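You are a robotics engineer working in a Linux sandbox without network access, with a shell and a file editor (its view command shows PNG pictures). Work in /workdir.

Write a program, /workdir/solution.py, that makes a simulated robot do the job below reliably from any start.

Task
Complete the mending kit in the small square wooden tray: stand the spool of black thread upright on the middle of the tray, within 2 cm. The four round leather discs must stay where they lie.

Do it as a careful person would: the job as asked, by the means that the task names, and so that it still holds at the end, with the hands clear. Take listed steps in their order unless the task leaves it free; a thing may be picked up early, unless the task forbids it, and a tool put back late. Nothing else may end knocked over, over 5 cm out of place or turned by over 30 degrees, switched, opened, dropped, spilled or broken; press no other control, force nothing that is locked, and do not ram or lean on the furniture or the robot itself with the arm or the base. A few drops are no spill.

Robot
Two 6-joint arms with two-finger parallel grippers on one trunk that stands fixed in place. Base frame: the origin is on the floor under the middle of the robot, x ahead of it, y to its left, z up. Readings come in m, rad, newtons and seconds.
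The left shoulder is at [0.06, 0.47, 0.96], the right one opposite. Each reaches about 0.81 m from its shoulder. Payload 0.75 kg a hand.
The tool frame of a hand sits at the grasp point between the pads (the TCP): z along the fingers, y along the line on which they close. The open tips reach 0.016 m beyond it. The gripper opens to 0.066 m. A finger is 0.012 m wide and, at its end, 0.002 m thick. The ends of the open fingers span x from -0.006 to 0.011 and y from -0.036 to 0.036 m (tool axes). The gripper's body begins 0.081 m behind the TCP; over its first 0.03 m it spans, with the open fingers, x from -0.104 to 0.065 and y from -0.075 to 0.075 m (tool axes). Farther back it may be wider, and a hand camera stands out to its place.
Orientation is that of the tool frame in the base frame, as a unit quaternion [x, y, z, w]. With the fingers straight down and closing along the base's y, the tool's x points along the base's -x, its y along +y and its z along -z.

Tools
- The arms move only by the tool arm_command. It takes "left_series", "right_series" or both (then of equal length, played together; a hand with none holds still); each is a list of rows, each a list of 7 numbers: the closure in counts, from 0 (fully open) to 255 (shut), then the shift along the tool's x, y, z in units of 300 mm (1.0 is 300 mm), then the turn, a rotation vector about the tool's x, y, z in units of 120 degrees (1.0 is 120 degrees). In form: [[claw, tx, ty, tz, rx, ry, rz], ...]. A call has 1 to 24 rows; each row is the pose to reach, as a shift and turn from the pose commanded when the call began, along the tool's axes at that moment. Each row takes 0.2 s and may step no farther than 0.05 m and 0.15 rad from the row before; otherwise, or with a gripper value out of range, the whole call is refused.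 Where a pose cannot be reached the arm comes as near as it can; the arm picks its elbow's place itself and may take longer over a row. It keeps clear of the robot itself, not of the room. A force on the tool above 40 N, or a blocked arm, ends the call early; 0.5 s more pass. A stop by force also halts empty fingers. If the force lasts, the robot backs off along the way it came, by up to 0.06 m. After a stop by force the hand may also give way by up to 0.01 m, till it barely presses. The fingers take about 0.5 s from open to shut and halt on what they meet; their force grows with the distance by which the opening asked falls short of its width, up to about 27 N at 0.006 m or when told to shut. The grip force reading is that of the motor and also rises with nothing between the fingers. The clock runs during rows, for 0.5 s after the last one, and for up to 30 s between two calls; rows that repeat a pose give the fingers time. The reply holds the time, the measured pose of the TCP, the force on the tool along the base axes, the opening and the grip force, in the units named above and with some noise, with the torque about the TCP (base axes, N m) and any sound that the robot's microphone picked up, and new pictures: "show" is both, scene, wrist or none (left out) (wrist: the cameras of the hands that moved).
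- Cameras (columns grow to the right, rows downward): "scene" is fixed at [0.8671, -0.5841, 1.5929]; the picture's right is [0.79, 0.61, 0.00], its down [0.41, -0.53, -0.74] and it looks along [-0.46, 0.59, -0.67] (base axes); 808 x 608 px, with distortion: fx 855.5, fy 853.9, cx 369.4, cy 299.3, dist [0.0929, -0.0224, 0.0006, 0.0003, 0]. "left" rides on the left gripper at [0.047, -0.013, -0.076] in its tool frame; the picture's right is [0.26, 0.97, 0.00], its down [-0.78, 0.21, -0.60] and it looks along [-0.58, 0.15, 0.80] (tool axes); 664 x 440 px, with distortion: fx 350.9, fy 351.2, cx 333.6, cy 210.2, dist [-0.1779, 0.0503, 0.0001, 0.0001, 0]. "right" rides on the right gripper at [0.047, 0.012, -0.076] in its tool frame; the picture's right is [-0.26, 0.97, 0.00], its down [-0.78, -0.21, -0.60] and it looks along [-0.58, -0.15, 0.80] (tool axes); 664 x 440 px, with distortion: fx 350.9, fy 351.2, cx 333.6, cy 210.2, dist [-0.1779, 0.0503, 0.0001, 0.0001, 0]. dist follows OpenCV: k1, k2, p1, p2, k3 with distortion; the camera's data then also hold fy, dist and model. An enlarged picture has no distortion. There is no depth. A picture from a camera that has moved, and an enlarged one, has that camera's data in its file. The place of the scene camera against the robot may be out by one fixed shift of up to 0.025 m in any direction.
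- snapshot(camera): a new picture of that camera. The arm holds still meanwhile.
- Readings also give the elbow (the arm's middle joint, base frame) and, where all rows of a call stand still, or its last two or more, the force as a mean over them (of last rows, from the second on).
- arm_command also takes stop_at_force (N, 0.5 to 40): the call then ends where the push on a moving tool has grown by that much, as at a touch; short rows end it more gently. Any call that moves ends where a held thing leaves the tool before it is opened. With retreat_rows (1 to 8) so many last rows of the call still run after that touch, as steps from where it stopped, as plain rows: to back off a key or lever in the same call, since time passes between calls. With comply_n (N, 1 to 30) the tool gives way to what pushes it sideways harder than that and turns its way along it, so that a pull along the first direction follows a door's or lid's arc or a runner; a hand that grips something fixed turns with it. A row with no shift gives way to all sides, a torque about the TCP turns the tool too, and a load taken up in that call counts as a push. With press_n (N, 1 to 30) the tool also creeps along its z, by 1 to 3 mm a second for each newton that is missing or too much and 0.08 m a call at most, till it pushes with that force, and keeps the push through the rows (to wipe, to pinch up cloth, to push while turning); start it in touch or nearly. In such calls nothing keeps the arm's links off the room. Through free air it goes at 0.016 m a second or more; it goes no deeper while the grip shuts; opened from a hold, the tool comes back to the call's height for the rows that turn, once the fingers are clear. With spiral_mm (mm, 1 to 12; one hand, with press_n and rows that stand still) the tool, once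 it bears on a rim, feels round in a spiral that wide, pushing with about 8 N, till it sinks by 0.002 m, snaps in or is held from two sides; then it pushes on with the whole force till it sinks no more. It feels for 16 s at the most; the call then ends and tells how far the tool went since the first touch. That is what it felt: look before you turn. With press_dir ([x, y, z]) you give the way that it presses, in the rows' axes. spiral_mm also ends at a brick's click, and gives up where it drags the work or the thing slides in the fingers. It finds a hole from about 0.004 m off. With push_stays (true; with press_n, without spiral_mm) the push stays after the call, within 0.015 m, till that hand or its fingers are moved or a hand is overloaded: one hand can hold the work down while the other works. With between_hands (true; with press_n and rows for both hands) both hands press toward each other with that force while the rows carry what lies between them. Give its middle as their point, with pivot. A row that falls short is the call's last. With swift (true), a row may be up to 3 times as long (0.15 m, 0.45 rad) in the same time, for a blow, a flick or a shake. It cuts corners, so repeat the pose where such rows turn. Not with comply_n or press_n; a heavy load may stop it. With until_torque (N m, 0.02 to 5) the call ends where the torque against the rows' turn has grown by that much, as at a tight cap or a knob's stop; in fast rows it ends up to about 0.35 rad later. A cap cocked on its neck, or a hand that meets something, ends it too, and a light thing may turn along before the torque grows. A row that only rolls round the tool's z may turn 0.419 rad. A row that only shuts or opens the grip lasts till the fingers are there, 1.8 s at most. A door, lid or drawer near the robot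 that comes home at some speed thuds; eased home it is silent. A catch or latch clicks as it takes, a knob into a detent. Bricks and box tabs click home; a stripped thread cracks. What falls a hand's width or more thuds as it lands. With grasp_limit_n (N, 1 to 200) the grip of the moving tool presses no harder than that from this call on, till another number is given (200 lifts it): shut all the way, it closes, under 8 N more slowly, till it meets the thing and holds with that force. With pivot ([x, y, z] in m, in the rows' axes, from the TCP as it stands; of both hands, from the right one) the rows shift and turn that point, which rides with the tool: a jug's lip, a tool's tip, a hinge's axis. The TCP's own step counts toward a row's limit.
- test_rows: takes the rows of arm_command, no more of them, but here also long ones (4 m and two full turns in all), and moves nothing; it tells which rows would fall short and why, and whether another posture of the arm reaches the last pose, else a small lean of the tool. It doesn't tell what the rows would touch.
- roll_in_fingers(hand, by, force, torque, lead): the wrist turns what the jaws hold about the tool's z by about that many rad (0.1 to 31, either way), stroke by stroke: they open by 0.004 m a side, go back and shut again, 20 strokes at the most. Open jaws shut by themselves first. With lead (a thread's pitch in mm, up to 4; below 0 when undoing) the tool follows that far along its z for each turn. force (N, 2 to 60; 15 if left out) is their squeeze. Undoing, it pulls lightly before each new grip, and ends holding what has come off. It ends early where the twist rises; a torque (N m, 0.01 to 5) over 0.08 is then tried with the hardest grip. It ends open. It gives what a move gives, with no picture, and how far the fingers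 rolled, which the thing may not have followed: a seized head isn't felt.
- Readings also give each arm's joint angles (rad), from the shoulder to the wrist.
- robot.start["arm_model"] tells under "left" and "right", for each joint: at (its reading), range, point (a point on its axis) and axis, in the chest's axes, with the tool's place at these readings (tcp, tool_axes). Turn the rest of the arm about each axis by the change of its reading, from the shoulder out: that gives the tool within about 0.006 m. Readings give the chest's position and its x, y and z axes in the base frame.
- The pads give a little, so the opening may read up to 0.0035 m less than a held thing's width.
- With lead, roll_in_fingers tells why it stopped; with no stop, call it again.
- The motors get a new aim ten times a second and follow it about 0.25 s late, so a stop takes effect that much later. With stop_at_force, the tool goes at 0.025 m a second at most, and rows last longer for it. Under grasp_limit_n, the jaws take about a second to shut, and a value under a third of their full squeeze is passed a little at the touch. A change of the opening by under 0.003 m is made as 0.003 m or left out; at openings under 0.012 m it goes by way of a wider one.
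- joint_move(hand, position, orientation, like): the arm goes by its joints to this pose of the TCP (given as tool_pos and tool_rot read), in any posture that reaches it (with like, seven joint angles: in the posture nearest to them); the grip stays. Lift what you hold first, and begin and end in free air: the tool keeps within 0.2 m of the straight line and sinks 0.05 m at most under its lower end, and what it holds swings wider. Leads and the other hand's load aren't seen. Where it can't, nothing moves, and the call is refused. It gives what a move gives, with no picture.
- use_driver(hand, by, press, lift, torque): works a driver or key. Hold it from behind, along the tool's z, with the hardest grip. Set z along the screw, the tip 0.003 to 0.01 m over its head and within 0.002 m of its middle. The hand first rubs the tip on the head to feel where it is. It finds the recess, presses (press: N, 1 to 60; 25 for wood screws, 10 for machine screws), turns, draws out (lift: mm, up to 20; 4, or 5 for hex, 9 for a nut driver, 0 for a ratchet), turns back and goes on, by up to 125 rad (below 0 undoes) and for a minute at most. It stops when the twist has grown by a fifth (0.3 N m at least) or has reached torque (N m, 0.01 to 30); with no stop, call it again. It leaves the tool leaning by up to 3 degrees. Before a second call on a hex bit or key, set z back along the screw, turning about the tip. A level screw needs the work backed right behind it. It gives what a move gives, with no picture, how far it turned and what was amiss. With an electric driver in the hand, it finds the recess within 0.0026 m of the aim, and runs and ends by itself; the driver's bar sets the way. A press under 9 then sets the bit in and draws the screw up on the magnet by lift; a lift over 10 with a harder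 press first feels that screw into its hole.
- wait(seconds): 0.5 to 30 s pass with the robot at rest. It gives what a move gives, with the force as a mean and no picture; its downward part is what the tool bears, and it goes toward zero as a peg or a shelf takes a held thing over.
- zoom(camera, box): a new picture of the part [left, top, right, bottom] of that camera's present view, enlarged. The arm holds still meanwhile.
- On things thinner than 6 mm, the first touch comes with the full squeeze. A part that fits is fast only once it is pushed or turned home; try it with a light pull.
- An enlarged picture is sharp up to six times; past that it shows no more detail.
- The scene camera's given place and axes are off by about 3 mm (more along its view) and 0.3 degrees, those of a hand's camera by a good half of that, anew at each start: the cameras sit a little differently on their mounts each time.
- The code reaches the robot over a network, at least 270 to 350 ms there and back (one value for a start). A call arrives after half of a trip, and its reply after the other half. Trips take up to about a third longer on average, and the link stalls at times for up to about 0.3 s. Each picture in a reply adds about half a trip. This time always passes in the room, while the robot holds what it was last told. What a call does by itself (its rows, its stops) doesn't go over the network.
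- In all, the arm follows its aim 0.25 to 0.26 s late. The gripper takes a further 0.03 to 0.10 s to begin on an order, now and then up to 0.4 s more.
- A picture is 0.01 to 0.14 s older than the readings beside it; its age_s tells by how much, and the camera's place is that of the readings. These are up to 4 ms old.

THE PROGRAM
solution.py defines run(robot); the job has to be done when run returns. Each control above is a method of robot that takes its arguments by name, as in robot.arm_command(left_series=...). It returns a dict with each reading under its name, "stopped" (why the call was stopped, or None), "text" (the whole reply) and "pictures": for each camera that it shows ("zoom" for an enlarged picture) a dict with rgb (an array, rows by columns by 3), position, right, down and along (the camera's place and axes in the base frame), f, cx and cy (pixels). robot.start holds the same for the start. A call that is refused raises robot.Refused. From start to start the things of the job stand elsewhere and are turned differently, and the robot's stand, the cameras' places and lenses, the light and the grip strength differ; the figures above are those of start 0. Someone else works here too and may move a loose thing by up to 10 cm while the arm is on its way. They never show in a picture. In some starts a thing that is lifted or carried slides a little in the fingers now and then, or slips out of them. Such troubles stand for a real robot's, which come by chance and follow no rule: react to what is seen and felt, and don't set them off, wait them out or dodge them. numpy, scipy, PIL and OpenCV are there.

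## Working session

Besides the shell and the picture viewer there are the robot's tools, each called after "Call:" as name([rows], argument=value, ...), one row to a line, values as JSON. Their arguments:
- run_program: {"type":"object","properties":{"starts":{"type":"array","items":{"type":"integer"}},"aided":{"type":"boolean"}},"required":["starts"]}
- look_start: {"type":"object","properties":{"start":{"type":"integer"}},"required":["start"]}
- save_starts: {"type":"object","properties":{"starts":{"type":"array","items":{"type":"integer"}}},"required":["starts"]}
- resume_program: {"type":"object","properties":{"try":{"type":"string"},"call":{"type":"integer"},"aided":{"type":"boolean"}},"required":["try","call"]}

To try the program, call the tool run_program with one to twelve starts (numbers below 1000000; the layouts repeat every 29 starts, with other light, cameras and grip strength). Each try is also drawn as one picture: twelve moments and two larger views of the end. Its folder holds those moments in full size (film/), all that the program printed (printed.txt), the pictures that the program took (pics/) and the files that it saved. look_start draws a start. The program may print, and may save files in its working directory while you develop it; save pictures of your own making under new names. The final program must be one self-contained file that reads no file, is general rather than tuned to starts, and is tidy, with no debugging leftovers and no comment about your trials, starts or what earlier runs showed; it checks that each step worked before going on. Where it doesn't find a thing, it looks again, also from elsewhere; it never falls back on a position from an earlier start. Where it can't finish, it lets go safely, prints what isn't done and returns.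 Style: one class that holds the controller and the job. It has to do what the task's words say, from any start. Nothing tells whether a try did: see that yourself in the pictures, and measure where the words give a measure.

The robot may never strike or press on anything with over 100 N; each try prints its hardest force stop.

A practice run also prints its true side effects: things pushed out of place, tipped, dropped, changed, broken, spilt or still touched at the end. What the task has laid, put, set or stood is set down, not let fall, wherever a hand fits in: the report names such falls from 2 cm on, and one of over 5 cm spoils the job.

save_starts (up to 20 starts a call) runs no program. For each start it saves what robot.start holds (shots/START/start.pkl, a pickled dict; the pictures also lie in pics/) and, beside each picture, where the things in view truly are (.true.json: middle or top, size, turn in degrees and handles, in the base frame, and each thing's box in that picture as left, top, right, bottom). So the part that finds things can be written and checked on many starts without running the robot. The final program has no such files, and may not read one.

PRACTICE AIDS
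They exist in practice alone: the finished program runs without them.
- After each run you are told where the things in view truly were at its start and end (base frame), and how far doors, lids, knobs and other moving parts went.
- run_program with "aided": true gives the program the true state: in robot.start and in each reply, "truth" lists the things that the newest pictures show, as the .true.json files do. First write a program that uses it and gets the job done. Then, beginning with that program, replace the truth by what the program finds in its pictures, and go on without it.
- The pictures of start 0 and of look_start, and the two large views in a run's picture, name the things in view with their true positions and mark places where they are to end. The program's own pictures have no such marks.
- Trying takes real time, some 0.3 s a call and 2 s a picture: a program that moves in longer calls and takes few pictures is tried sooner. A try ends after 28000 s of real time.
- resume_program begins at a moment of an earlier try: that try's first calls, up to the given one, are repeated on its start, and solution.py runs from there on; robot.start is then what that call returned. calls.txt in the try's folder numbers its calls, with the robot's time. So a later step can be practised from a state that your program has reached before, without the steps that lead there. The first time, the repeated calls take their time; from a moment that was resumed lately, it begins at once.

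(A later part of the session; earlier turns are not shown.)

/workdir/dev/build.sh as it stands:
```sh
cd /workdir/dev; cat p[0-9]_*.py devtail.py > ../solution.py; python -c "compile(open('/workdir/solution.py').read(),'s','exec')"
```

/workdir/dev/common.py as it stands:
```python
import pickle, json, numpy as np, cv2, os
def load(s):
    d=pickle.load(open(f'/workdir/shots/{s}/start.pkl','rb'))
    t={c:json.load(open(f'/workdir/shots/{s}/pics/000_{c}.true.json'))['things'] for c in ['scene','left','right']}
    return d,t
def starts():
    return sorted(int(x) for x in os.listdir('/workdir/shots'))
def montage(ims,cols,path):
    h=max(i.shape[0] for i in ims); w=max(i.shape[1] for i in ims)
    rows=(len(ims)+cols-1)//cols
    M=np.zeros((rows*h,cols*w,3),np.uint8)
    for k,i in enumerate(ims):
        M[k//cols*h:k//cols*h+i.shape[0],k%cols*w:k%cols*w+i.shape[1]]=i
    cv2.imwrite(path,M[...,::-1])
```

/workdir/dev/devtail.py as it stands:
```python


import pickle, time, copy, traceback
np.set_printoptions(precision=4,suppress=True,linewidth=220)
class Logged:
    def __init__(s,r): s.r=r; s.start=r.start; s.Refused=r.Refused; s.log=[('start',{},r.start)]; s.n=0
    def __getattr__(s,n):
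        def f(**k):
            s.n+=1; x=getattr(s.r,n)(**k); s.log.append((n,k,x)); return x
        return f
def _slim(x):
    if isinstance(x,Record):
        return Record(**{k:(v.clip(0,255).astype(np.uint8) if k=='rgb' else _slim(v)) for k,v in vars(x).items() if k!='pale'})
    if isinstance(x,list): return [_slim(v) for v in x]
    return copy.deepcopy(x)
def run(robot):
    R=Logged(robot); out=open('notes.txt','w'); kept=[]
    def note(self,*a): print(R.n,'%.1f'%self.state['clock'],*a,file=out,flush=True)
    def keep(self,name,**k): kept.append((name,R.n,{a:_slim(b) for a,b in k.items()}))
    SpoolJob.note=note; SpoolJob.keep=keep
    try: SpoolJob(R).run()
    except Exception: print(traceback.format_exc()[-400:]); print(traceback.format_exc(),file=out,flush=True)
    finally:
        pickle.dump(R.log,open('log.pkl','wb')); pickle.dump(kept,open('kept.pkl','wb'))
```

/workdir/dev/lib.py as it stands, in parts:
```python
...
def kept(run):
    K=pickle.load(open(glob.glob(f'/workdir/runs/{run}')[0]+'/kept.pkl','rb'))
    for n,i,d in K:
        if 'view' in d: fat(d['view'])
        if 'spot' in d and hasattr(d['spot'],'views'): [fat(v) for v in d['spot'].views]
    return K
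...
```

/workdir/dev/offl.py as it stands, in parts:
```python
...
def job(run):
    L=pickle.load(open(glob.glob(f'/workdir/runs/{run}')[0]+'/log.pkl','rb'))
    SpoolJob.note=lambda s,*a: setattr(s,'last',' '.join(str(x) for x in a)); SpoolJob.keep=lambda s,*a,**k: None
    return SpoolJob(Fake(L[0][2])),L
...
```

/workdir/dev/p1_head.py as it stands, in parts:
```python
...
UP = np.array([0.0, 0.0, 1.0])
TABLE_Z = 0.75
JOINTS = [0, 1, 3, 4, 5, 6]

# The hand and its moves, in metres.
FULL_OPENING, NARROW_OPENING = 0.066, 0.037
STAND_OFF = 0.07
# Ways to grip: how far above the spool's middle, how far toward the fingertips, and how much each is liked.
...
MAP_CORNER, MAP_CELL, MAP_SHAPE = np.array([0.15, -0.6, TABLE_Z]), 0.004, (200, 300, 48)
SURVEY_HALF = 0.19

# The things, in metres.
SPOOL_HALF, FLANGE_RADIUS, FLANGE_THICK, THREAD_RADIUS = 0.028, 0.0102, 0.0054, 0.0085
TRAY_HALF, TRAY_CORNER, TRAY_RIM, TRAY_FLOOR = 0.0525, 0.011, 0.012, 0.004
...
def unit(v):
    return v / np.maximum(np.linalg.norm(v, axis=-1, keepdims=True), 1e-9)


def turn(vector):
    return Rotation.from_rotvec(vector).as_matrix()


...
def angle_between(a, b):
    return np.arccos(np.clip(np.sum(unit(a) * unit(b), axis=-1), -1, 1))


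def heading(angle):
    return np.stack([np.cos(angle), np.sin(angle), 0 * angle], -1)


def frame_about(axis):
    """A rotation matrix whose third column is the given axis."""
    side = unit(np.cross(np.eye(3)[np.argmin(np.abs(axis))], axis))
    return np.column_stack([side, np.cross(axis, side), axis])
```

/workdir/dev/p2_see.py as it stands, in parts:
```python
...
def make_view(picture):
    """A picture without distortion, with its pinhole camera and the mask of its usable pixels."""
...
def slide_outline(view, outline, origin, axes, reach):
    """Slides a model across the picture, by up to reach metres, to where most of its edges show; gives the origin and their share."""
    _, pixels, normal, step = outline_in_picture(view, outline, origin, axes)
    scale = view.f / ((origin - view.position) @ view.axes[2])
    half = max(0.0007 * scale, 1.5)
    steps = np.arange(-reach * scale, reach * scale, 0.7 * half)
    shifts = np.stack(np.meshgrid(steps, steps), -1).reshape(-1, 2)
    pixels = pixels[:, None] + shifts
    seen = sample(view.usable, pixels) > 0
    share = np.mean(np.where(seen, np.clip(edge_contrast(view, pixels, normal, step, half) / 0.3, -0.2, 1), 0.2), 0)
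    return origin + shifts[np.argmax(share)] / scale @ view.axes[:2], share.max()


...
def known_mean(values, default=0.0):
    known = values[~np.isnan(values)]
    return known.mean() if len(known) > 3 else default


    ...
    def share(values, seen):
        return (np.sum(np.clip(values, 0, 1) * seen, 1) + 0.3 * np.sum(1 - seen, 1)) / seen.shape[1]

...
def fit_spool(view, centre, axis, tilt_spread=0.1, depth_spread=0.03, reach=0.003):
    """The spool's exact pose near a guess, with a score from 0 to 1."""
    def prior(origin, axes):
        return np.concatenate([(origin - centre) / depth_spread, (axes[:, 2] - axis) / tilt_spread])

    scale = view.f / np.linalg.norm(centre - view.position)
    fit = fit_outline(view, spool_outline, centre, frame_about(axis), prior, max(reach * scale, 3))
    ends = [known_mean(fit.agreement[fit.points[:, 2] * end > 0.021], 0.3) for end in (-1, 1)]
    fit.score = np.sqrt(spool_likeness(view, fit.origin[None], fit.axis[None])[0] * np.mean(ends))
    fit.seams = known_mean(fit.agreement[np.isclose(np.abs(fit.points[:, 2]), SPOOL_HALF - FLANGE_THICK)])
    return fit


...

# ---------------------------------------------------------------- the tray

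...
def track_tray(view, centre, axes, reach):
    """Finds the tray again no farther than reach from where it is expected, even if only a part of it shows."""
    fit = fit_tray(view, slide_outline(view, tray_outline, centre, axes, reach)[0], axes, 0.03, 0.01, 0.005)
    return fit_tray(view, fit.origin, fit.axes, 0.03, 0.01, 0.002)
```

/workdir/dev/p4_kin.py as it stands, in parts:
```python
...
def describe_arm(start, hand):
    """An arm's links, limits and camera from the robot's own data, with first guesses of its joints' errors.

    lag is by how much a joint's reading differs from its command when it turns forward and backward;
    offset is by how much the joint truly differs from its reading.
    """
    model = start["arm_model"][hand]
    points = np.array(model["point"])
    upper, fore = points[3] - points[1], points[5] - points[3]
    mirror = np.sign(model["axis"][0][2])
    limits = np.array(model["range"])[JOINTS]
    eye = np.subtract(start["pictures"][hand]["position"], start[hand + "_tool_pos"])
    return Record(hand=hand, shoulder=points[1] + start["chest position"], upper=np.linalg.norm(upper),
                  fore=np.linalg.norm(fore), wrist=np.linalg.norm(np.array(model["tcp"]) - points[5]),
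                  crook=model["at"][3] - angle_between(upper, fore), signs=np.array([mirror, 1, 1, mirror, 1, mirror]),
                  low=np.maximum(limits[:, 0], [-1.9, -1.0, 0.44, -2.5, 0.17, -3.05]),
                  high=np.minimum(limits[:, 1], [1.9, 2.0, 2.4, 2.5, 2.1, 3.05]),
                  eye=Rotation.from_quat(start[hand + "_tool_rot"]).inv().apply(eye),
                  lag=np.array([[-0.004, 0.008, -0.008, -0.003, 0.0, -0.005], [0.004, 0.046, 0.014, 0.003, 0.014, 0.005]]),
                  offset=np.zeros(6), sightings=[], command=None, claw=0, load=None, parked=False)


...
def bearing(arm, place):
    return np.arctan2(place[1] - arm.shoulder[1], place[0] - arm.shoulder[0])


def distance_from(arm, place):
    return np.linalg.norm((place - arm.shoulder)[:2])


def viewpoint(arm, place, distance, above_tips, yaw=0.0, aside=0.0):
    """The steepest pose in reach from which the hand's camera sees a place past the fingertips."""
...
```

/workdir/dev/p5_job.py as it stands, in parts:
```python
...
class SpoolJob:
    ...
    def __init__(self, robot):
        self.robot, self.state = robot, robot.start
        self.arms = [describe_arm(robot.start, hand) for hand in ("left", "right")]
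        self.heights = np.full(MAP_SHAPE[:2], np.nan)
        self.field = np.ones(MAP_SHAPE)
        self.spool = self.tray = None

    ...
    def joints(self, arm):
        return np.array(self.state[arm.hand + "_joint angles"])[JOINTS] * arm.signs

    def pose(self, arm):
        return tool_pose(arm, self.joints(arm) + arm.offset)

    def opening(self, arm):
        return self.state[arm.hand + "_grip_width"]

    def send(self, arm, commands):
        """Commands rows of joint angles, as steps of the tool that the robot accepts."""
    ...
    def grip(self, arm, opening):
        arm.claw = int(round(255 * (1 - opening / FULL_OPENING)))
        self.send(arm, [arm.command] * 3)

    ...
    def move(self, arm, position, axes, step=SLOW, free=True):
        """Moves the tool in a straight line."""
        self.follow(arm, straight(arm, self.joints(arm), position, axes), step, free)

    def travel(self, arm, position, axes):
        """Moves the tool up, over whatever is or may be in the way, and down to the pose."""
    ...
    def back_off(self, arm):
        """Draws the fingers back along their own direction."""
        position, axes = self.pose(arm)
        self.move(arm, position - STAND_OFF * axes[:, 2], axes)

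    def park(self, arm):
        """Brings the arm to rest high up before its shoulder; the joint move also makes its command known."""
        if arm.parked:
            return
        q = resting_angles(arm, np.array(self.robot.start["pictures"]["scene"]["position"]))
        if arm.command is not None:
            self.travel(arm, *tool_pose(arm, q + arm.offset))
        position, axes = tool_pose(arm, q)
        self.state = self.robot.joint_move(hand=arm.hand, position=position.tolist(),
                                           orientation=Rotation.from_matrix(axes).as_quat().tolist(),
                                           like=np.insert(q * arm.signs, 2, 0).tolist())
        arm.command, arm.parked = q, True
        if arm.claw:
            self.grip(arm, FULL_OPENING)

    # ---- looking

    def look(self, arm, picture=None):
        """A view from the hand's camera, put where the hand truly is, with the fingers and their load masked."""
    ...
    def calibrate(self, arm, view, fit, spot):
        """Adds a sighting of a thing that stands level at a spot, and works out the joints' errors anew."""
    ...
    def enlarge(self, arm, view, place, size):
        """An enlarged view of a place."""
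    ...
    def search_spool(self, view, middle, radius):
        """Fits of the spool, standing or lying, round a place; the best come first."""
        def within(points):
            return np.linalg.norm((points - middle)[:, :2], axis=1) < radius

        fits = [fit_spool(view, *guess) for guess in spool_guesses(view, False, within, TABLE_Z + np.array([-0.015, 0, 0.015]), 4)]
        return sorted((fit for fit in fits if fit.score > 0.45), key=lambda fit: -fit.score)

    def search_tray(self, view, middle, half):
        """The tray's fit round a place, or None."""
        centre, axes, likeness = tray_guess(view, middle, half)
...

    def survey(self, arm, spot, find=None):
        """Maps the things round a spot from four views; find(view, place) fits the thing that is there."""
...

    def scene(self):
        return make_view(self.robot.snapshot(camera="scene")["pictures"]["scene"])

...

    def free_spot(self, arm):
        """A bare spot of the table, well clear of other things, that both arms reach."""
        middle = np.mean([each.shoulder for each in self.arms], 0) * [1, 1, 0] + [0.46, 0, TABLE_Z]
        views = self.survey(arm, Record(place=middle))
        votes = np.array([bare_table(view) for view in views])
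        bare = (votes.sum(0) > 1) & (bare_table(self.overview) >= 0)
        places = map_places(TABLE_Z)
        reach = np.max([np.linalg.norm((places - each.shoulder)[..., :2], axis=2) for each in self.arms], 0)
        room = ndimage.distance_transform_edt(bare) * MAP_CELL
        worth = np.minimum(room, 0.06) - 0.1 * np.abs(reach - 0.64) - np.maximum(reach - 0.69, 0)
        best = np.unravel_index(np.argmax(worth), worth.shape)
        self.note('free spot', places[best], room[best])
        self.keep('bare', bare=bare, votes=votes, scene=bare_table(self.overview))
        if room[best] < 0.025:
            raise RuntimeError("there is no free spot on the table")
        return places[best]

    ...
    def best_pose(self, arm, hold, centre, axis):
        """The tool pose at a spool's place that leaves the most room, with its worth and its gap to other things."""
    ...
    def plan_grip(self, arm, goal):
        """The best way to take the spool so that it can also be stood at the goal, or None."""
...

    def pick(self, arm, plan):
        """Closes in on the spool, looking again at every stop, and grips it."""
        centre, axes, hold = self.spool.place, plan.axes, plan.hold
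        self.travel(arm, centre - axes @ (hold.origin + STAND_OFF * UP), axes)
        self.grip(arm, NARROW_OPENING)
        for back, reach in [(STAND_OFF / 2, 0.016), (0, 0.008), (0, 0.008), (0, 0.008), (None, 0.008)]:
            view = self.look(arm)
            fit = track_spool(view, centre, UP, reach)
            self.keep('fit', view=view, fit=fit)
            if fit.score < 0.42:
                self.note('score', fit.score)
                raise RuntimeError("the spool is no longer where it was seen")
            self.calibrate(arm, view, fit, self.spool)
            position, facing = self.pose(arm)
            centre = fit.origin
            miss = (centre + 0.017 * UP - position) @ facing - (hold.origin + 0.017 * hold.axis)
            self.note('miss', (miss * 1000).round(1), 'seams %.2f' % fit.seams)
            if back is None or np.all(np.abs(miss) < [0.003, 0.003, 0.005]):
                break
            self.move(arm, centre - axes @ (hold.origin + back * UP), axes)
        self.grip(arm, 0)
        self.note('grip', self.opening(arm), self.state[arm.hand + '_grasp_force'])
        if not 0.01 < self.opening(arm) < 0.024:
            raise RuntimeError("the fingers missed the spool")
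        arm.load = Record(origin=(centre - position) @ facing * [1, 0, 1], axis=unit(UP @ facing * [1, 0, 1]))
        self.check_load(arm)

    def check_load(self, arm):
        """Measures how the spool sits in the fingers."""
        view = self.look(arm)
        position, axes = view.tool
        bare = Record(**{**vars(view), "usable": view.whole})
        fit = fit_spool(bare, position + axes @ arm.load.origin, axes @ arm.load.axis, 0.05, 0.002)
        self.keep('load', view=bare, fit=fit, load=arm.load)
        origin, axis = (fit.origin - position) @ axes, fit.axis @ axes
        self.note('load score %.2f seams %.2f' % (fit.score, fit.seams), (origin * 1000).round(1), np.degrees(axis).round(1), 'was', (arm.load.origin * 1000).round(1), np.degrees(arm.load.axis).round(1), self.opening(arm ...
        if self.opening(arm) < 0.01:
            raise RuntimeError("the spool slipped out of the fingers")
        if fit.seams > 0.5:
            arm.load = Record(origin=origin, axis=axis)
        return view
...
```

View /workdir/dev/m.png

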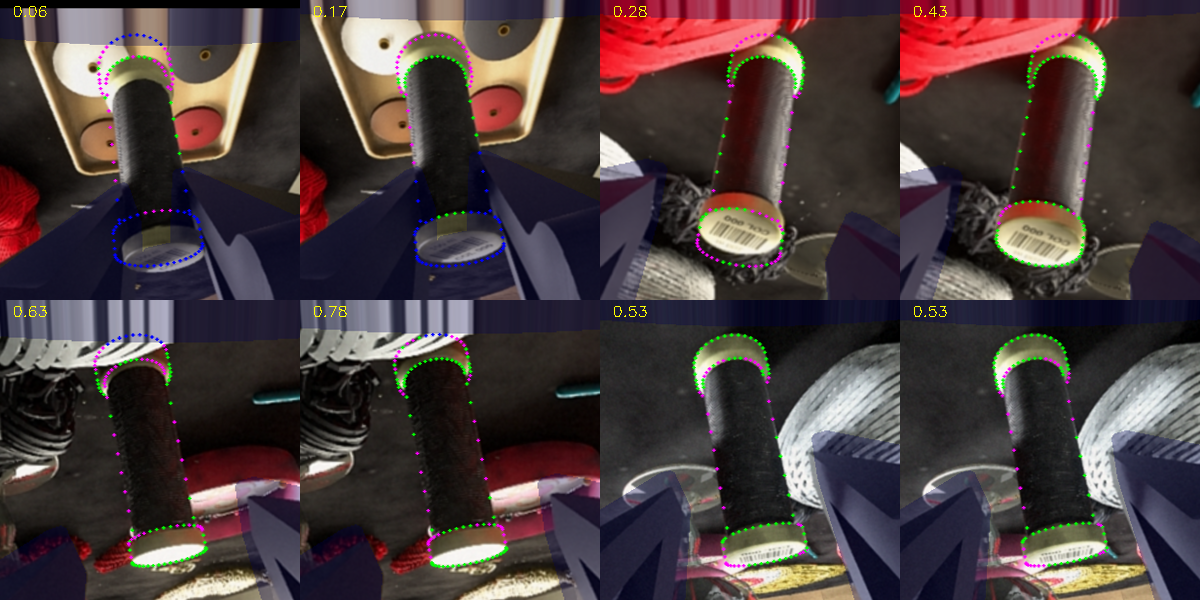

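```bash
cd /workdir/dev && cat > t_trk2.py <<'E'
from lib import *
import time
rng=np.random.default_rng(0)
def q(f): return known_mean(f.agreement)+f.seams
def track2(view, centre, axis, reach):
    sight=unit(centre-view.position)
    starts=[slide_outline(view, spool_outline, centre+d*sight, frame_about(axis), reach)[0] for d in (-.007,0,.007)]
    fits=[fit_spool(view, start, axis, 0.06, 0.01, span) for start in starts for span in (0.0015,0.003)]
    best=max(fits,key=q)
    return max(best,fit_spool(view, best.origin, best.axis, 0.06, 0.01, 0.001),key=q)
for run in sys.argv[1:]:
    o=[]
    for n,i,d in kept(run):
        if n=='fit' and d['fit']:
            v,f=d['view'],d['fit']; t=time.time(); r=[track2(v,f.origin+rng.normal(0,.003,3),UP,.012) for _ in range(8)]
            o.append('%d:%.2f/%.2f/%.2f(%.1f)'%(i,min(x.score for x in r),min(x.seams for x in r),min(known_mean(x.agreement) for x in r),1000*np.std([x.origin for x in r],0).max()))
            # wrong place
            w=max(q(track2(v,f.origin+.035*heading(np.array(a)),UP,.008)) for a in np.arange(0,6,.8))
            o[-1]+='w%.2f'%w
    print(run,*o)
E
python t_trk2.py 009_start0 011_start1 011_start5 011_start7 011_start9 011_start14 011_start25
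```

```text
009_start0 18:0.75/0.87/0.81(0.0)w0.95 20:0.70/0.86/0.82(0.0)w0.69 22:0.58/0.75/0.72(0.0)w0.72 24:0.36/0.81/0.80(0.0)w0.77 26:0.16/0.76/0.47(0.1)w0.78 28:0.18/0.74/0.55(0.2)w0.85 37:0.69/0.81/0.71(0.2)w0.72
011_start1 23:0.66/0.89/0.78(0.0)w0.85 25:0.43/0.82/0.70(0.0)w1.06 52:0.64/0.89/0.76(0.0)w0.80 54:0.55/0.86/0.73(0.0)w0.82 56:0.59/0.79/0.68(0.0)w1.06 95:0.78/0.92/0.86(0.1)w1.00 97:0.73/0.87/0.82(0.0)w0.47 99:0.64/0.80/0.75(0.0)w0.68 120:0.64/0.88/0.73(0.1)w0.66
011_start5 25:0.63/0.80/0.78(0.0)w0.81 27:0.60/0.86/0.75(0.0)w0.78 29:0.21/0.69/0.72(0.1)w0.80 58:0.61/0.80/0.75(0.0)w0.76 60:0.60/0.85/0.74(0.0)w0.74 62:0.20/0.68/0.71(0.1)w0.85 91:0.62/0.83/0.76(0.0)w0.81 93:0.58/0.86/0.75(0.0)w0.85 95:0.30/0.76/0.57(0.0)w1.00
011_start7 25:0.77/0.90/0.85(0.1)w0.58 27:0.74/0.85/0.79(0.0)w0.56 29:0.74/0.80/0.70(0.0)w0.64 50:0.65/0.78/0.70(0.2)w0.60
011_start9 25:0.71/0.88/0.79(0.0)w0.54 27:0.74/0.87/0.80(0.0)w0.51 29:0.67/0.70/0.71(0.0)w0.59 31:0.62/0.75/0.75(0.0)w0.72 48:0.64/0.83/0.71(0.2)w0.50
011_start14 25:0.56/0.75/0.71(0.0)w1.04 27:0.78/0.67/0.63(0.0)w0.99 29:0.57/0.68/0.64(0.0)w1.11
011_start25 25:0.68/0.82/0.77(0.0)w0.76 27:0.66/0.84/0.75(0.0)w1.35 29:0.50/0.64/0.60(0.6)w1.27
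```

```bash
cd /workdir/dev && cp p5_job.py old/p5_job_011.py && python - <<'E'
import re
s=open('p2_see.py').read()
a=s.index('    fit.seams = known_mean'); b=s.index('# ---------------------------------------------------------------- the tray')
s=s[:a]+'''    seams = np.isclose(np.abs(fit.points[:, 2]), SPOOL_HALF - FLANGE_THICK)
    fit.match = (known_mean(fit.agreement[seams]) + known_mean(fit.agreement)) / 2
    return fit


def track_spool(view, centre, axis, reach):
    """Finds the spool again no farther than reach from where it is expected."""
    sight = unit(centre - view.position)
    starts = [slide_outline(view, spool_outline, centre + depth * sight, frame_about(axis), reach) for depth in (-0.007, 0, 0.007)]
    best = max((fit_spool(view, start, axis, 0.06, 0.01, span) for start in starts for span in (0.0015, 0.003)),
               key=lambda fit: fit.match)
    return max(best, fit_spool(view, best.origin, best.axis, 0.06, 0.01, 0.001), key=lambda fit: fit.match)


'''+s[b:]
s=s.replace('''to where most of its edges show; gives the origin and their share."""''','''to where most of its edges show."""''')
s=s.replace("/ scale @ view.axes[:2], share.max()","/ scale @ view.axes[:2]")
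s=s.replace("slide_outline(view, tray_outline, centre, axes, reach)[0]","slide_outline(view, tray_outline, centre, axes, reach)")
s=s.replace('''"""The spool's exact pose near a guess, with a score from 0 to 1."""''','''"""The spool's exact pose near a guess; score tells how like the spool it looks, match how well its edges fit."""''')
open('p2_see.py','w').write(s)

s=open('p1_head.py').read()
s=s.replace('''FULL_OPENING, NARROW_OPENING = 0.066, 0.037
''','''FULL_OPENING, NARROW_OPENING, EMPTY_OPENING = 0.066, 0.037, 0.007
''')
s=s.replace('''SURVEY_HALF = 0.19
''','''SURVEY_HALF = 0.19
TABLE_MIDDLE = np.array([0.55, 0.0, TABLE_Z])
SWEEP = [np.array([x, y, TABLE_Z]) for x in (0.45, 0.65) for y in (-0.3, -0.1, 0.1, 0.3)]
''')
s=s.replace('''JOINTS = [0, 1, 3, 4, 5, 6]
''','''JOINTS = [0, 1, 3, 4, 5, 6]
ATTEMPTS = 8
GOOD_OFFSET = 0.012
''')
open('p1_head.py','w').write(s)

s=open('p5_job.py').read()
s=s.replace("self.spool = self.tray = None","self.spool = self.tray = self.overview = self.stopover = None")
s=s.replace('''        if arm.claw:
            self.grip(arm, FULL_OPENING)

''','''        if arm.claw and not arm.load:
            self.grip(arm, FULL_OPENING)

''')
a=s.index('    def scene(self):'); b=s.index('    def free_spot')
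s=s[:a]+'''    def arm_for(self, place):
        """The arm to take a spool at this place: if possible one that also reaches the tray."""
        def effort(arm):
            near, far = distance_from(arm, place), distance_from(arm, self.tray.place if self.tray else place)
            return max(near, far) + (near > 0.745) * near + 0.03 * arm.setbacks

        return min(self.arms, key=effort)

    def look_at(self, arm, place, distance, above_tips, aside=0.0):
        """Brings this arm's camera over a place, with the other arm out of the way."""
        for other in self.arms:
            if other is not arm:
                self.park(other)
        self.travel(arm, *viewpoint(arm, place, distance, above_tips, aside=aside))
        return self.look(arm)

    def take_overview(self):
        """Looks at the table with the scene camera and places the tray roughly, with the hands' cameras if need be."""
        picture = self.robot.snapshot(camera="scene") if self.overview else self.robot.start
        self.overview = make_view(picture["pictures"]["scene"])
        self.keep('scene', view=self.overview)
        fit = self.search_tray(self.overview, TABLE_MIDDLE, 0.32)
        for place in [] if self.tray else SWEEP:
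            fit = fit or self.search_tray(self.look_at(self.arm_for(place), place, 0.4, 0.004), place, 0.18)
        if fit:
            self.tray = Record(place=np.append(fit.origin[:2], TABLE_Z), hand=None)
        if not self.tray:
            raise RuntimeError("the tray is not to be seen")

    def find_tray(self, arm):
        """Looks for the tray with the hand's camera, past its load, first where it was last seen."""
        last = self.tray.place
        for distance, shift, side in [(0.3, 0, 1), (0.4, 0, -1), (0.4, 0.1, 1), (0.4, -0.1, -1)]:
            aside = 0.036 * side * np.sign(-arm.eye[1]) if arm.load else 0.0
            view = self.look_at(arm, last + shift * heading(bearing(arm, last)), distance, 0.008, aside)
            fit = self.search_tray(view, last, 0.14)
            self.keep('tray', view=view, fit=fit)
            if fit:
                if self.tray.hand != arm.hand or np.linalg.norm((fit.origin - last)[:2]) > 0.015:
                    self.tray = Record(place=np.append(fit.origin[:2], TABLE_Z), flat=True, hand=arm.hand)
                self.calibrate(arm, view, fit, self.tray)
                self.tray.fit = fit
                return
        raise RuntimeError("the tray is not to be seen")

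    def find_spool(self, places):
        """Looks round each of these places until an enlarged picture confirms the spool; gives the arm that saw it."""
        for place in places:
            arm = self.arm_for(place)
            view = self.look_at(arm, np.append(place[:2], TABLE_Z + SPOOL_HALF), 0.36, 0.004)
            for guess in self.search_spool(view, place, 0.2)[:2]:
                close = self.enlarge(arm, view, guess.origin, 0.04)
                fit = track_spool(close, guess.origin, guess.axis, 0.004)
                self.keep('fit', view=close, fit=fit)
                self.note('zoom %.2f -> %.2f %.2f' % (guess.score, fit.score, fit.match), guess.origin.round(3), fit.origin.round(3))
                if fit.score + fit.match > 1.05:
                    self.spool = Record(place=np.append(fit.origin[:2], TABLE_Z + SPOOL_HALF), flat=False)
                    self.calibrate(arm, close, fit, self.spool)
                    return arm
        raise RuntimeError("the spool is not to be seen")

'''+s[b:]
a=s.index('    def pick(self')
s=s[:a]+'''    def pick(self, arm, plan):
        """Closes in on the spool, looking again at every stop, and grips it."""
        centre, axes, hold = self.spool.place, plan.axes, plan.hold
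        self.travel(arm, centre - axes @ (hold.origin + STAND_OFF * UP), axes)
        self.grip(arm, NARROW_OPENING)
        for back, reach in [(STAND_OFF / 2, 0.016), (0, 0.008), (0, 0.008), (0, 0.008), (None, 0.008)]:
            view = self.look(arm)
            fit = track_spool(view, centre, UP, reach)
            self.keep('fit', view=view, fit=fit)
            if fit.match < 0.52 or fit.score + fit.match < 0.75:
                self.note('score', fit.score, fit.match)
                raise RuntimeError("the spool is no longer where it was seen")
            self.calibrate(arm, view, fit, self.spool)
            position, facing = self.pose(arm)
            centre = fit.origin
            miss = np.abs((centre + hold.height * UP - position) @ facing - hold.pinch) / [0.003, 0.003, 0.005]
            self.note('miss', (((centre + hold.height * UP - position) @ facing - hold.pinch) * 1000).round(1), 'match %.2f' % fit.match)
            if back is None or miss.max() < 1:
                break
            self.move(arm, centre - axes @ (hold.origin + back * UP), axes)
        if miss.max() > 2:
            raise RuntimeError("the fingers do not get to the spool")
        self.grip(arm, 0)
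        self.note('grip', self.opening(arm), self.state[arm.hand + '_grasp_force'])
        if not EMPTY_OPENING < self.opening(arm) < 0.024:
            raise RuntimeError("the fingers missed the spool")
        arm.load = Record(origin=(centre - position) @ facing * [1, 0, 1], axis=unit(UP @ facing * [1, 0, 1]))
        self.check_load(arm)

    def check_load(self, arm, view=None):
        """Measures how the spool sits in the fingers, where it may have slid or swung."""
        if self.opening(arm) < EMPTY_OPENING:
            raise RuntimeError("the spool slipped out of the fingers")
        view = view or self.look(arm)
        position, axes = view.tool
        unmasked = Record(**{**vars(view), "usable": view.whole})
        fits = []
        for swing in (0, -0.15, 0.15, -0.3, 0.3):
            swung = axes @ turn([0, swing, 0])
            fit = track_spool(unmasked, position + swung @ arm.load.origin, swung @ arm.load.axis, 0.008)
            origin, axis = (fit.origin - position) @ axes, fit.axis @ axes
            change = np.linalg.norm(origin - arm.load.origin) + SPOOL_HALF * angle_between(axis, arm.load.axis)
            fits.append((fit.match - min(15 * change, 0.08) - 30 * abs(origin[1]), Record(origin=origin, axis=axis), fit))
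        worth, load, fit = max(fits, key=lambda entry: entry[0])
        self.keep('load', view=unmasked, fit=fit, load=arm.load)
        self.note('load worth %.2f match %.2f' % (worth, fit.match), (load.origin * 1000).round(1), np.degrees(load.axis).round(1), 'was', (arm.load.origin * 1000).round(1), np.degrees(arm.load.axis).round(1), self.opening(arm))
        if worth > 0.45:
            arm.load = load
        return view

    def set_down(self, arm, foot, on_tray):
        """Stands the held spool at a place: lowers it until the arm no longer follows, lets go and draws back."""
        plan = self.best_pose(arm, arm.load, foot + SPOOL_HALF * UP, UP)
        if not plan:
            raise RuntimeError("the place for the spool is out of reach")
        axes = plan.axes
        self.travel(arm, plan.position + 0.03 * UP, axes)
        for height in (0.012, 0.0):
            view = self.check_load(arm)
            if on_tray and height:
                fit = track_tray(view, self.tray.fit.origin, self.tray.fit.axes, 0.015)
                self.keep('tray', view=view, fit=fit)
                self.note('hover tray %.2f' % fit.score, ((fit.origin - self.tray.fit.origin) * 1000).round(1))
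                if fit.score < 0.45:
                    raise RuntimeError("the tray is not under the spool")
                self.calibrate(arm, view, fit, self.tray)
                foot = fit.origin + TRAY_FLOOR * UP
            axes = turn(np.cross(axes @ arm.load.axis, UP)) @ axes
            goal = foot + SPOOL_HALF * UP - axes @ arm.load.origin
            self.move(arm, goal + height * UP, axes, free=height > 0)
        for depth in np.arange(0.005, 0.03, 0.004):
            self.move(arm, goal - depth * UP, axes, free=False)
            position, facing = self.pose(arm)
            self.note('foot', depth, ((position + facing @ (arm.load.origin - SPOOL_HALF * arm.load.axis) - foot) * 1000).round(1))
            if position[2] > goal[2] - depth + 0.004:
                break
        else:
            raise RuntimeError("the spool met nothing to stand on")
        self.send(arm, [self.joints(arm) - 0.75 * arm.lag.mean(0)])
        arm.load = None
        self.spool = Record(place=foot + SPOOL_HALF * UP)
        self.grip(arm, NARROW_OPENING)
        self.note('released', ((self.pose(arm)[0] - position) * 1000).round(1))
        self.back_off(arm)

    def offset_on_tray(self, arm):
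        """How far the spool stands from the tray's middle; infinite if it is not seen standing there."""
        view = self.look_at(arm, self.tray.place, 0.24, 0.004)
        tray = track_tray(view, self.tray.fit.origin, self.tray.fit.axes, 0.02)
        spool = track_spool(view, tray.origin + (TRAY_FLOOR + SPOOL_HALF) * tray.axis, tray.axis, 0.02)
        self.keep('fit', view=view, fit=spool)
        sight = unit(spool.origin - view.position)
        centre = spool.origin + sight * (TRAY_FLOOR + SPOOL_HALF - (spool.origin - tray.origin) @ tray.axis) / (sight @ tray.axis)
        self.note('final tray %.2f spool %.2f %.2f' % (tray.score, spool.score, spool.match), ((centre - tray.origin) * 1000).round(1), np.degrees(angle_between(spool.axis, tray.axis)).round(1))
        if tray.score < 0.45 or spool.score + spool.match < 0.95 or angle_between(spool.axis, tray.axis) > 0.15:
            return np.inf
        return np.linalg.norm(np.cross(centre - tray.origin, tray.axis))

    # ---- the steps of the job

    def withdraw(self):
        """Brings both hands clear of the table, from whatever state a setback has left."""
        for arm in self.arms:
            if self.opening(arm) < EMPTY_OPENING:
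                arm.load = None
            if arm.command is not None and not arm.parked and not arm.load:
                if self.opening(arm) < 0.03:
                    self.grip(arm, NARROW_OPENING)
                if self.pose(arm)[0][2] < TABLE_Z + 0.08:
                    self.back_off(arm)
            self.park(arm)

    def reaches_tray(self, arm):
        return distance_from(arm, self.tray.place) <= max(0.76, min(distance_from(each, self.tray.place) for each in self.arms))

    def fetch(self):
        """Finds the spool and, unless it already stands in its place, takes it up; gives the arm."""
        self.take_overview()
        places = [fit.origin for fit in self.search_spool(self.overview, TABLE_MIDDLE, 0.4)[:2] if fit.score > 0.56]
        places += [self.spool.place] if self.spool else []
        arm = self.find_spool(places + sorted(SWEEP, key=lambda place: np.linalg.norm(place - TABLE_MIDDLE)))
        if arm is not self.arm_for(self.spool.place):
            arm = self.find_spool([self.spool.place])
        direct = self.reaches_tray(arm)
        if direct:
            self.find_tray(arm)
            if np.linalg.norm((self.spool.place - self.tray.place)[:2]) < 0.02 and self.offset_on_tray(arm) < GOOD_OFFSET:
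                return arm
            self.survey(arm, self.tray, lambda view, place: self.search_tray(view, place, 0.04))
        self.survey(arm, self.spool, lambda view, place: next(iter(self.search_spool(view, place, 0.03)), None))
        plan, self.stopover = direct and self.plan_grip(arm, self.tray.place + TRAY_FLOOR * UP), None
        if not plan or plan.gap < 0.004:
            spot = self.free_spot(arm)
            detour = self.plan_grip(arm, spot)
            if detour and (not plan or detour.gap > plan.gap + 0.003):
                plan, self.stopover = detour, spot
        if not plan or plan.gap < 0.001:
            arm.setbacks += 1
            raise RuntimeError("there is no room for the hand at the spool")
        self.pick(arm, plan)
        return arm

    def deliver(self, arm):
        """Stands the held spool on the tray, or on a free spot from where it can be taken there; tells which."""
        if self.stopover is None:
            last = self.tray.place
            self.find_tray(arm)
            self.check_load(arm)
            if np.linalg.norm(self.tray.place - last) > 0.03:
                self.survey(arm, self.tray)
            foot = self.tray.fit.origin + TRAY_FLOOR * UP
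            plan = self.best_pose(arm, arm.load, foot + SPOOL_HALF * UP, UP)
            if plan and plan.gap > 0.001:
                self.set_down(arm, foot, True)
                return True
            self.stopover = self.free_spot(arm)
        self.set_down(arm, self.stopover, False)
        return False

    def run(self):
        offset, troubles = np.inf, (RuntimeError, ValueError, self.robot.Refused)
        for _ in range(ATTEMPTS):
            try:
                self.withdraw()
                arm = next((arm for arm in self.arms if arm.load), None) or self.fetch()
                if not arm.load or self.deliver(arm):
                    offset = self.offset_on_tray(arm)
                if offset < GOOD_OFFSET:
                    break
            except troubles as trouble:
                print("Starting over:", trouble)
                self.note("Starting over:", trouble, self.state["text"][-200:].replace("\\n"," "))
        try:
            for arm in self.arms:
                if arm.load and self.opening(arm) > EMPTY_OPENING:
                    self.set_down(arm, self.spool.place - SPOOL_HALF * UP, False)
            self.withdraw()
        except troubles as trouble:
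            print("The hands could not be brought clear:", trouble)
        if offset < 0.02:
            print(f"Done: the spool stands {offset * 1000:.0f} mm from the middle of the tray.")
        else:
            print("Not done: the spool does not stand on the middle of the tray.")
'''
open('p5_job.py','w').write(s)
s=open('p4_kin.py').read()
s=s.replace("load=None, parked=False)","load=None, parked=False, setbacks=0)")
open('p4_kin.py','w').write(s)
E
sh build.sh; cat > t_load.py <<'E'
from offl import *
for run in sys.argv[1:]:
    J,L=job(run)
    for n,i,d in kept(run):
        if n=='load':
            v=d['view']; v.whole=v.usable; arm=J.arms[1]; arm.load=d['load']; J.opening=lambda a:.014
            t=time.time(); J.check_load(arm,v); print(run,i,J.last[:-6],'%.1fs'%(time.time()-t))
E
python t_load.py 011_start1 011_start7 011_start9 011_start14 011_start25
```

```text
011_start1 58 load worth 0.57 match 0.66 [14.3 -1.5 14.6] [-32.3   0.6 -47.3] was [14.7  0.  15.4] [-30.8  -0.  -48.3] 0.6s
011_start1 60 load worth 0.60 match 0.67 [15.3 -1.4 16.1] [-32.6   0.5 -47.1] was [14.3 -1.5 14.6] [-32.3   0.7 -47.3] 0.6s
011_start1 101 load worth 0.70 match 0.73 [15.1  0.  16.1] [-32.7  -0.2 -47.1] was [14.3 -0.  16.1] [-30.7   0.  -48.4] 0.6s
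011_start1 108 load worth 0.62 match 0.65 [14.  -0.  15.7] [-31.7  -0.2 -47.7] was [15.1  0.1 16. ] [-32.5  -0.2 -47.2] 0.6s
011_start1 110 load worth 0.63 match 0.65 [15.3 -0.  16. ] [-32.   -0.3 -47.5] was [14.   0.  15.7] [-31.7  -0.1 -47.7] 0.6s
011_start7 31 load worth 0.72 match 0.76 [11.3  0.2 17.4] [-26.7   0.5 -50.7] was [11.2  0.  16.5] [-24.3   0.  -51.9] 0.6s
011_start7 38 load worth 0.73 match 0.78 [10.4  0.  14.8] [-25.    0.6 -51.5] was [11.3  0.1 17.2] [-26.6   0.5 -50.7] 0.5s
011_start7 40 load worth 0.70 match 0.72 [10.4 -0.2 14.4] [-24.6   0.5 -51.7] was [10.3  0.  14.9] [-25.1   0.6 -51.5] 0.5s
011_start9 33 load worth 0.63 match 0.69 [12.4  0.8 15.3] [-33.   -0.6 -46.8] was [12.4  0.  15.1] [-30.6  -0.  -48.4] 0.5s
011_start9 36 load worth 0.57 match 0.64 [12.7  1.4 14.2] [-32.8  -0.2 -47. ] was [12.5  0.9 15.3] [-32.9  -0.6 -46.9] 0.5s
011_start9 38 load worth 0.56 match 0.60 [12.1  0.3 14.7] [-32.1  -0.8 -47.5] was [12.7  1.4 14.2] [-32.8  -0.2 -47. ] 0.5s
011_start14 31 load worth 0.62 match 0.67 [17.  -0.1 12.5] [-43.4   2.1 -37.4] was [17.7 -0.  14.1] [-43.7   0.  -37. ] 0.6s
011_start25 31 load worth 0.50 match 0.67 [13.  -2.7 16.7] [-42.4  -0.8 -38.5] was [12.9  0.  11.8] [-36.5   0.  -44.1] 0.6s
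```

```bash
cd /workdir/dev && sed -i 's/- 30 \* abs(origin\[1\])/- 15 * abs(origin[1])/' p5_job.py && sh build.sh
```

```text
(no output)
```

Call:
run_program(starts=[5,14,25,11,12,3], aided=true)

```text
start 5: the program ran to its end; ended at 305 s after 119 calls; force stops 0; side effects: none; picture: runs/012_start5/film.png
truly, at the start (base frame, m): thread spool middle [0.67, -0.134, 0.778], turned 171.0 degrees; wooden tray top [0.48, 0.073, 0.754], turned -79.0 degrees; leather disc middle [0.448, 0.094, 0.756], turned -79.0 degrees; leather disc middle [0.459, 0.041, 0.756], turned -79.0 degrees; wooden tray middle [0.48, 0.073, 0.756], turned -79.0 degrees; leather disc middle [0.501, 0.105, 0.756], turned -79.0 degrees; leather disc middle [0.512, 0.052, 0.756], turned -79.0 degrees; yarn end middle [0.488, -0.092, 0.751]; satin band middle [0.572, -0.471, 0.77], its own corners [[0.561, -0.415, 0.789], [0.557, -0.508, 0.789], [0.587, -0.517, 0.75], [0.58, -0.429, 0.789]], 26% lying open
truly, at the end (base frame, m): thread spool middle [0.632, -0.121, 0.779], turned -177.0 degrees; wooden tray top [0.48, 0.073, 0.754], turned -79.0 degrees; satin band middle [0.572, -0.471, 0.77], its own corners [[0.561, -0.415, 0.789], [0.557, -0.508, 0.789], [0.587, -0.517, 0.75], [0.58, -0.429, 0.789]], 26% lying open; satin band middle [0.602, -0.452, 0.77], its own corners [[0.587, -0.409, 0.75], [0.589, -0.488, 0.789], [0.621, -0.493, 0.789], [0.618, -0.417, 0.789]], 29% lying open; masked display head middle [0.716, -0.562, 0.91], turned -90.0 degrees; clear lid middle [0.578, -0.304, 0.752], turned 85.0 degrees; clear box middle [0.655, -0.35, 0.79], turned 96.0 degrees
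Starting over: the tray is not under the spool
Starting over: the tray is not under the spool
Starting over: the tray is not under the spool
Starting over: the tray is not under the spool
Starting over: the tray is not under the spool
Starting over: the tray is not under the spool
Starting over: the tray is not under the spool
Starting over: the tray is not under the spool
Not done: the spool does not stand on the middle of the tray.

start 14: the program ran to its end; ended at 94 s after 51 calls; force stops 0; side effects: none; picture: runs/012_start14/film.png
truly, at the start (base frame, m): thread spool middle [0.653, -0.123, 0.778], turned 134.0 degrees; wooden tray top [0.432, -0.023, 0.754], turned -70.0 degrees; yarn end middle [0.481, -0.215, 0.751]; leather disc middle [0.416, -0.058, 0.756], turned -70.0 degrees; banded yarn skein middle [0.542, -0.111, 0.774]; leather disc middle [0.397, -0.007, 0.756], turned -70.0 degrees; part-used yarn skein middle [0.571, -0.187, 0.769]; leather disc middle [0.467, -0.039, 0.756], turned -70.0 degrees; leather disc middle [0.448, 0.011, 0.756], turned -70.0 degrees; wooden tray middle [0.432, -0.023, 0.756], turned -70.0 degrees; sewing needle middle [0.66, -0.185, 0.842], turned 175.0 degrees; sewing needle middle [0.671, -0.2, 0.845], turned 175.0 degrees; steel pin middle [0.685, -0.2, 0.845], turned 175.0 degrees; steel pin middle [0.69, -0.2, 0.845], turned 175.0 degrees; yarn tangle middle [0.635, -0.157, 0.762]; wool needle middle [0.569, 0.053, 0.751], turned 113.0 degrees
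truly, at the end (base frame, m): thread spool middle [0.432, -0.02, 0.782], turned 103.0 degrees; wooden tray top [0.432, -0.023, 0.754], turned -70.0 degrees; yarn end middle [0.481, -0.215, 0.751]
Done: the spool stands 3 mm from the middle of the tray.

start 25: the program ran to its end; ended at 91 s after 51 calls; force stops 0; side effects: none; picture: runs/012_start25/film.png
truly, at the start (base frame, m): thread spool middle [0.653, -0.195, 0.778], turned -32.0 degrees; wooden tray top [0.469, 0.026, 0.754], turned 51.0 degrees; leather disc middle [0.431, 0.022, 0.756], turned 51.0 degrees; leather disc middle [0.465, 0.064, 0.756], turned 51.0 degrees; wooden tray middle [0.469, 0.026, 0.756], turned 51.0 degrees; leather disc middle [0.473, -0.012, 0.756], turned 51.0 degrees; leather disc middle [0.507, 0.03, 0.756], turned 51.0 degrees; yarn end middle [0.516, -0.18, 0.751]; wool needle middle [0.604, 0.088, 0.751], turned 113.0 degrees; banded yarn skein middle [0.578, -0.075, 0.774]; yarn skein middle [0.645, 0.005, 0.77]; part-used yarn skein middle [0.606, -0.152, 0.769]; sewing needle middle [0.695, -0.15, 0.842], turned 175.0 degrees; sewing needle middle [0.707, -0.165, 0.845], turned 175.0 degrees; steel pin middle [0.721, -0.165, 0.845], turned 175.0 degrees; steel pin middle [0.725, -0.165, 0.845], turned 175.0 degrees
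truly, at the end (base frame, m): thread spool middle [0.469, 0.026, 0.782], turned -34.0 degrees; wooden tray top [0.469, 0.026, 0.754], turned 51.0 degrees
Done: the spool stands 1 mm from the middle of the tray.

start 11: the program ran to its end; ended at 98 s after 53 calls; force stops 0; side effects: none; picture: runs/012_start11/film.png
truly, at the start (base frame, m): thread spool middle [0.643, -0.117, 0.778], turned -40.0 degrees; wooden tray top [0.478, 0.041, 0.754], turned -133.0 degrees; leather disc middle [0.44, 0.039, 0.756], turned -133.0 degrees; leather disc middle [0.476, 0.079, 0.756], turned -133.0 degrees; wooden tray middle [0.478, 0.041, 0.756], turned -133.0 degrees; leather disc middle [0.48, 0.003, 0.756], turned -133.0 degrees; leather disc middle [0.516, 0.043, 0.756], turned -133.0 degrees; wool needle middle [0.569, 0.053, 0.751], turned 113.0 degrees; banded yarn skein middle [0.542, -0.111, 0.774]; yarn skein middle [0.61, -0.031, 0.77]; yarn end middle [0.481, -0.215, 0.751]; part-used yarn skein middle [0.571, -0.187, 0.769]
truly, at the end (base frame, m): thread spool middle [0.476, 0.045, 0.782], turned -3.0 degrees; wooden tray top [0.478, 0.041, 0.754], turned -133.0 degrees
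Done: the spool stands 4 mm from the middle of the tray.

start 12: the program ran to its end; ended at 432 s after 247 calls; force stops 0; side effects: none; picture: runs/012_start12/film.png
truly, at the start (base frame, m): thread spool middle [0.672, -0.14, 0.778], turned -158.0 degrees; wooden tray top [0.463, -0.011, 0.754], turned 114.0 degrees; sewing needle middle [0.635, -0.197, 0.842], turned 130.0 degrees; thread end middle [0.659, -0.224, 0.835]; clear lid middle [0.578, -0.304, 0.752], turned 85.0 degrees; pincushion middle [0.653, -0.216, 0.816], turned 130.0 degrees; clear box middle [0.655, -0.35, 0.79], turned 96.0 degrees; part-used yarn skein middle [0.572, -0.136, 0.769]; stem glass middle [0.653, -0.216, 0.795], turned -90.0 degrees; yarn end middle [0.488, -0.092, 0.751]; crochet spike middle [0.643, -0.341, 0.763]; satin band middle [0.572, -0.471, 0.77], its own corners [[0.561, -0.415, 0.789], [0.557, -0.508, 0.789], [0.587, -0.517, 0.75], [0.58, -0.429, 0.789]], 26% lying open; satin band middle [0.602, -0.452, 0.77], its own corners [[0.587, -0.409, 0.75], [0.589, -0.488, 0.789], [0.621, -0.493, 0.789], [0.618, -0.417, 0.789]], 29% lying open; crochet spike middle [0.662, -0.352, 0.767]; yarn tangle middle [0.638, -0.16, 0.762]; leather disc middle [0.427, 0.002, 0.756], turned 114.0 degrees
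truly, at the end (base frame, m): thread spool middle [0.464, -0.012, 0.782], turned -152.0 degrees; wooden tray top [0.463, -0.011, 0.754], turned 114.0 degrees; satin band middle [0.572, -0.471, 0.77], its own corners [[0.561, -0.415, 0.789], [0.557, -0.508, 0.789], [0.587, -0.517, 0.75], [0.58, -0.429, 0.789]], 26% lying open; satin band middle [0.602, -0.452, 0.77], its own corners [[0.587, -0.409, 0.75], [0.589, -0.488, 0.789], [0.621, -0.493, 0.789], [0.618, -0.417, 0.789]], 29% lying open; masked display head middle [0.716, -0.562, 0.91], turned -90.0 degrees; clear lid middle [0.578, -0.304, 0.752], turned 85.0 degrees; clear box middle [0.655, -0.35, 0.79], turned 96.0 degrees
Starting over: the spool is no longer where it was seen
Starting over: there is no room for the hand at the spool
Starting over: the spool is no longer where it was seen
Starting over: there is no room for the hand at the spool
Done: the spool stands 1 mm from the middle of the tray.

start 3: the program ran to its end; ended at 163 s after 91 calls; force stops 0; side effects: none; picture: runs/012_start3/film.png
truly, at the start (base frame, m): thread spool middle [0.658, 0.146, 0.778], turned -120.0 degrees; wooden tray top [0.647, -0.145, 0.754], turned -3.0 degrees; leather disc middle [0.619, -0.171, 0.756], turned -3.0 degrees; leather disc middle [0.621, -0.117, 0.756], turned -3.0 degrees; wooden tray middle [0.647, -0.145, 0.756], turned -3.0 degrees; wool needle middle [0.513, 0.074, 0.751], turned -157.0 degrees; fringe trim middle [0.54, 0.6, 0.764]; leather disc middle [0.672, -0.174, 0.756], turned -3.0 degrees; leather disc middle [0.675, -0.12, 0.756], turned -3.0 degrees; yarn skein middle [0.596, 0.114, 0.77]; banded yarn skein middle [0.676, 0.047, 0.774]; crochet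 hood middle [0.673, 0.624, 0.756], its own corners [[0.684, 0.512, 0.76], [0.755, 0.68, 0.758], [0.67, 0.728, 0.752], [0.605, 0.629, 0.758]], 100% lying open; crochet hook middle [0.58, 0.206, 0.752], turned 166.0 degrees
truly, at the end (base frame, m): thread spool middle [0.649, -0.145, 0.782], turned 180.0 degrees; wooden tray top [0.647, -0.145, 0.754], turned -3.0 degrees; fringed eye patch middle [0.437, 0.336, 0.752], its own corners [[0.393, 0.217, 0.752], [0.568, 0.32, 0.752], [0.495, 0.446, 0.752], [0.306, 0.363, 0.752]], 100% lying open; fringe trim middle [0.54, 0.6, 0.764]
Done: the spool stands 1 mm from the middle of the tray.
```

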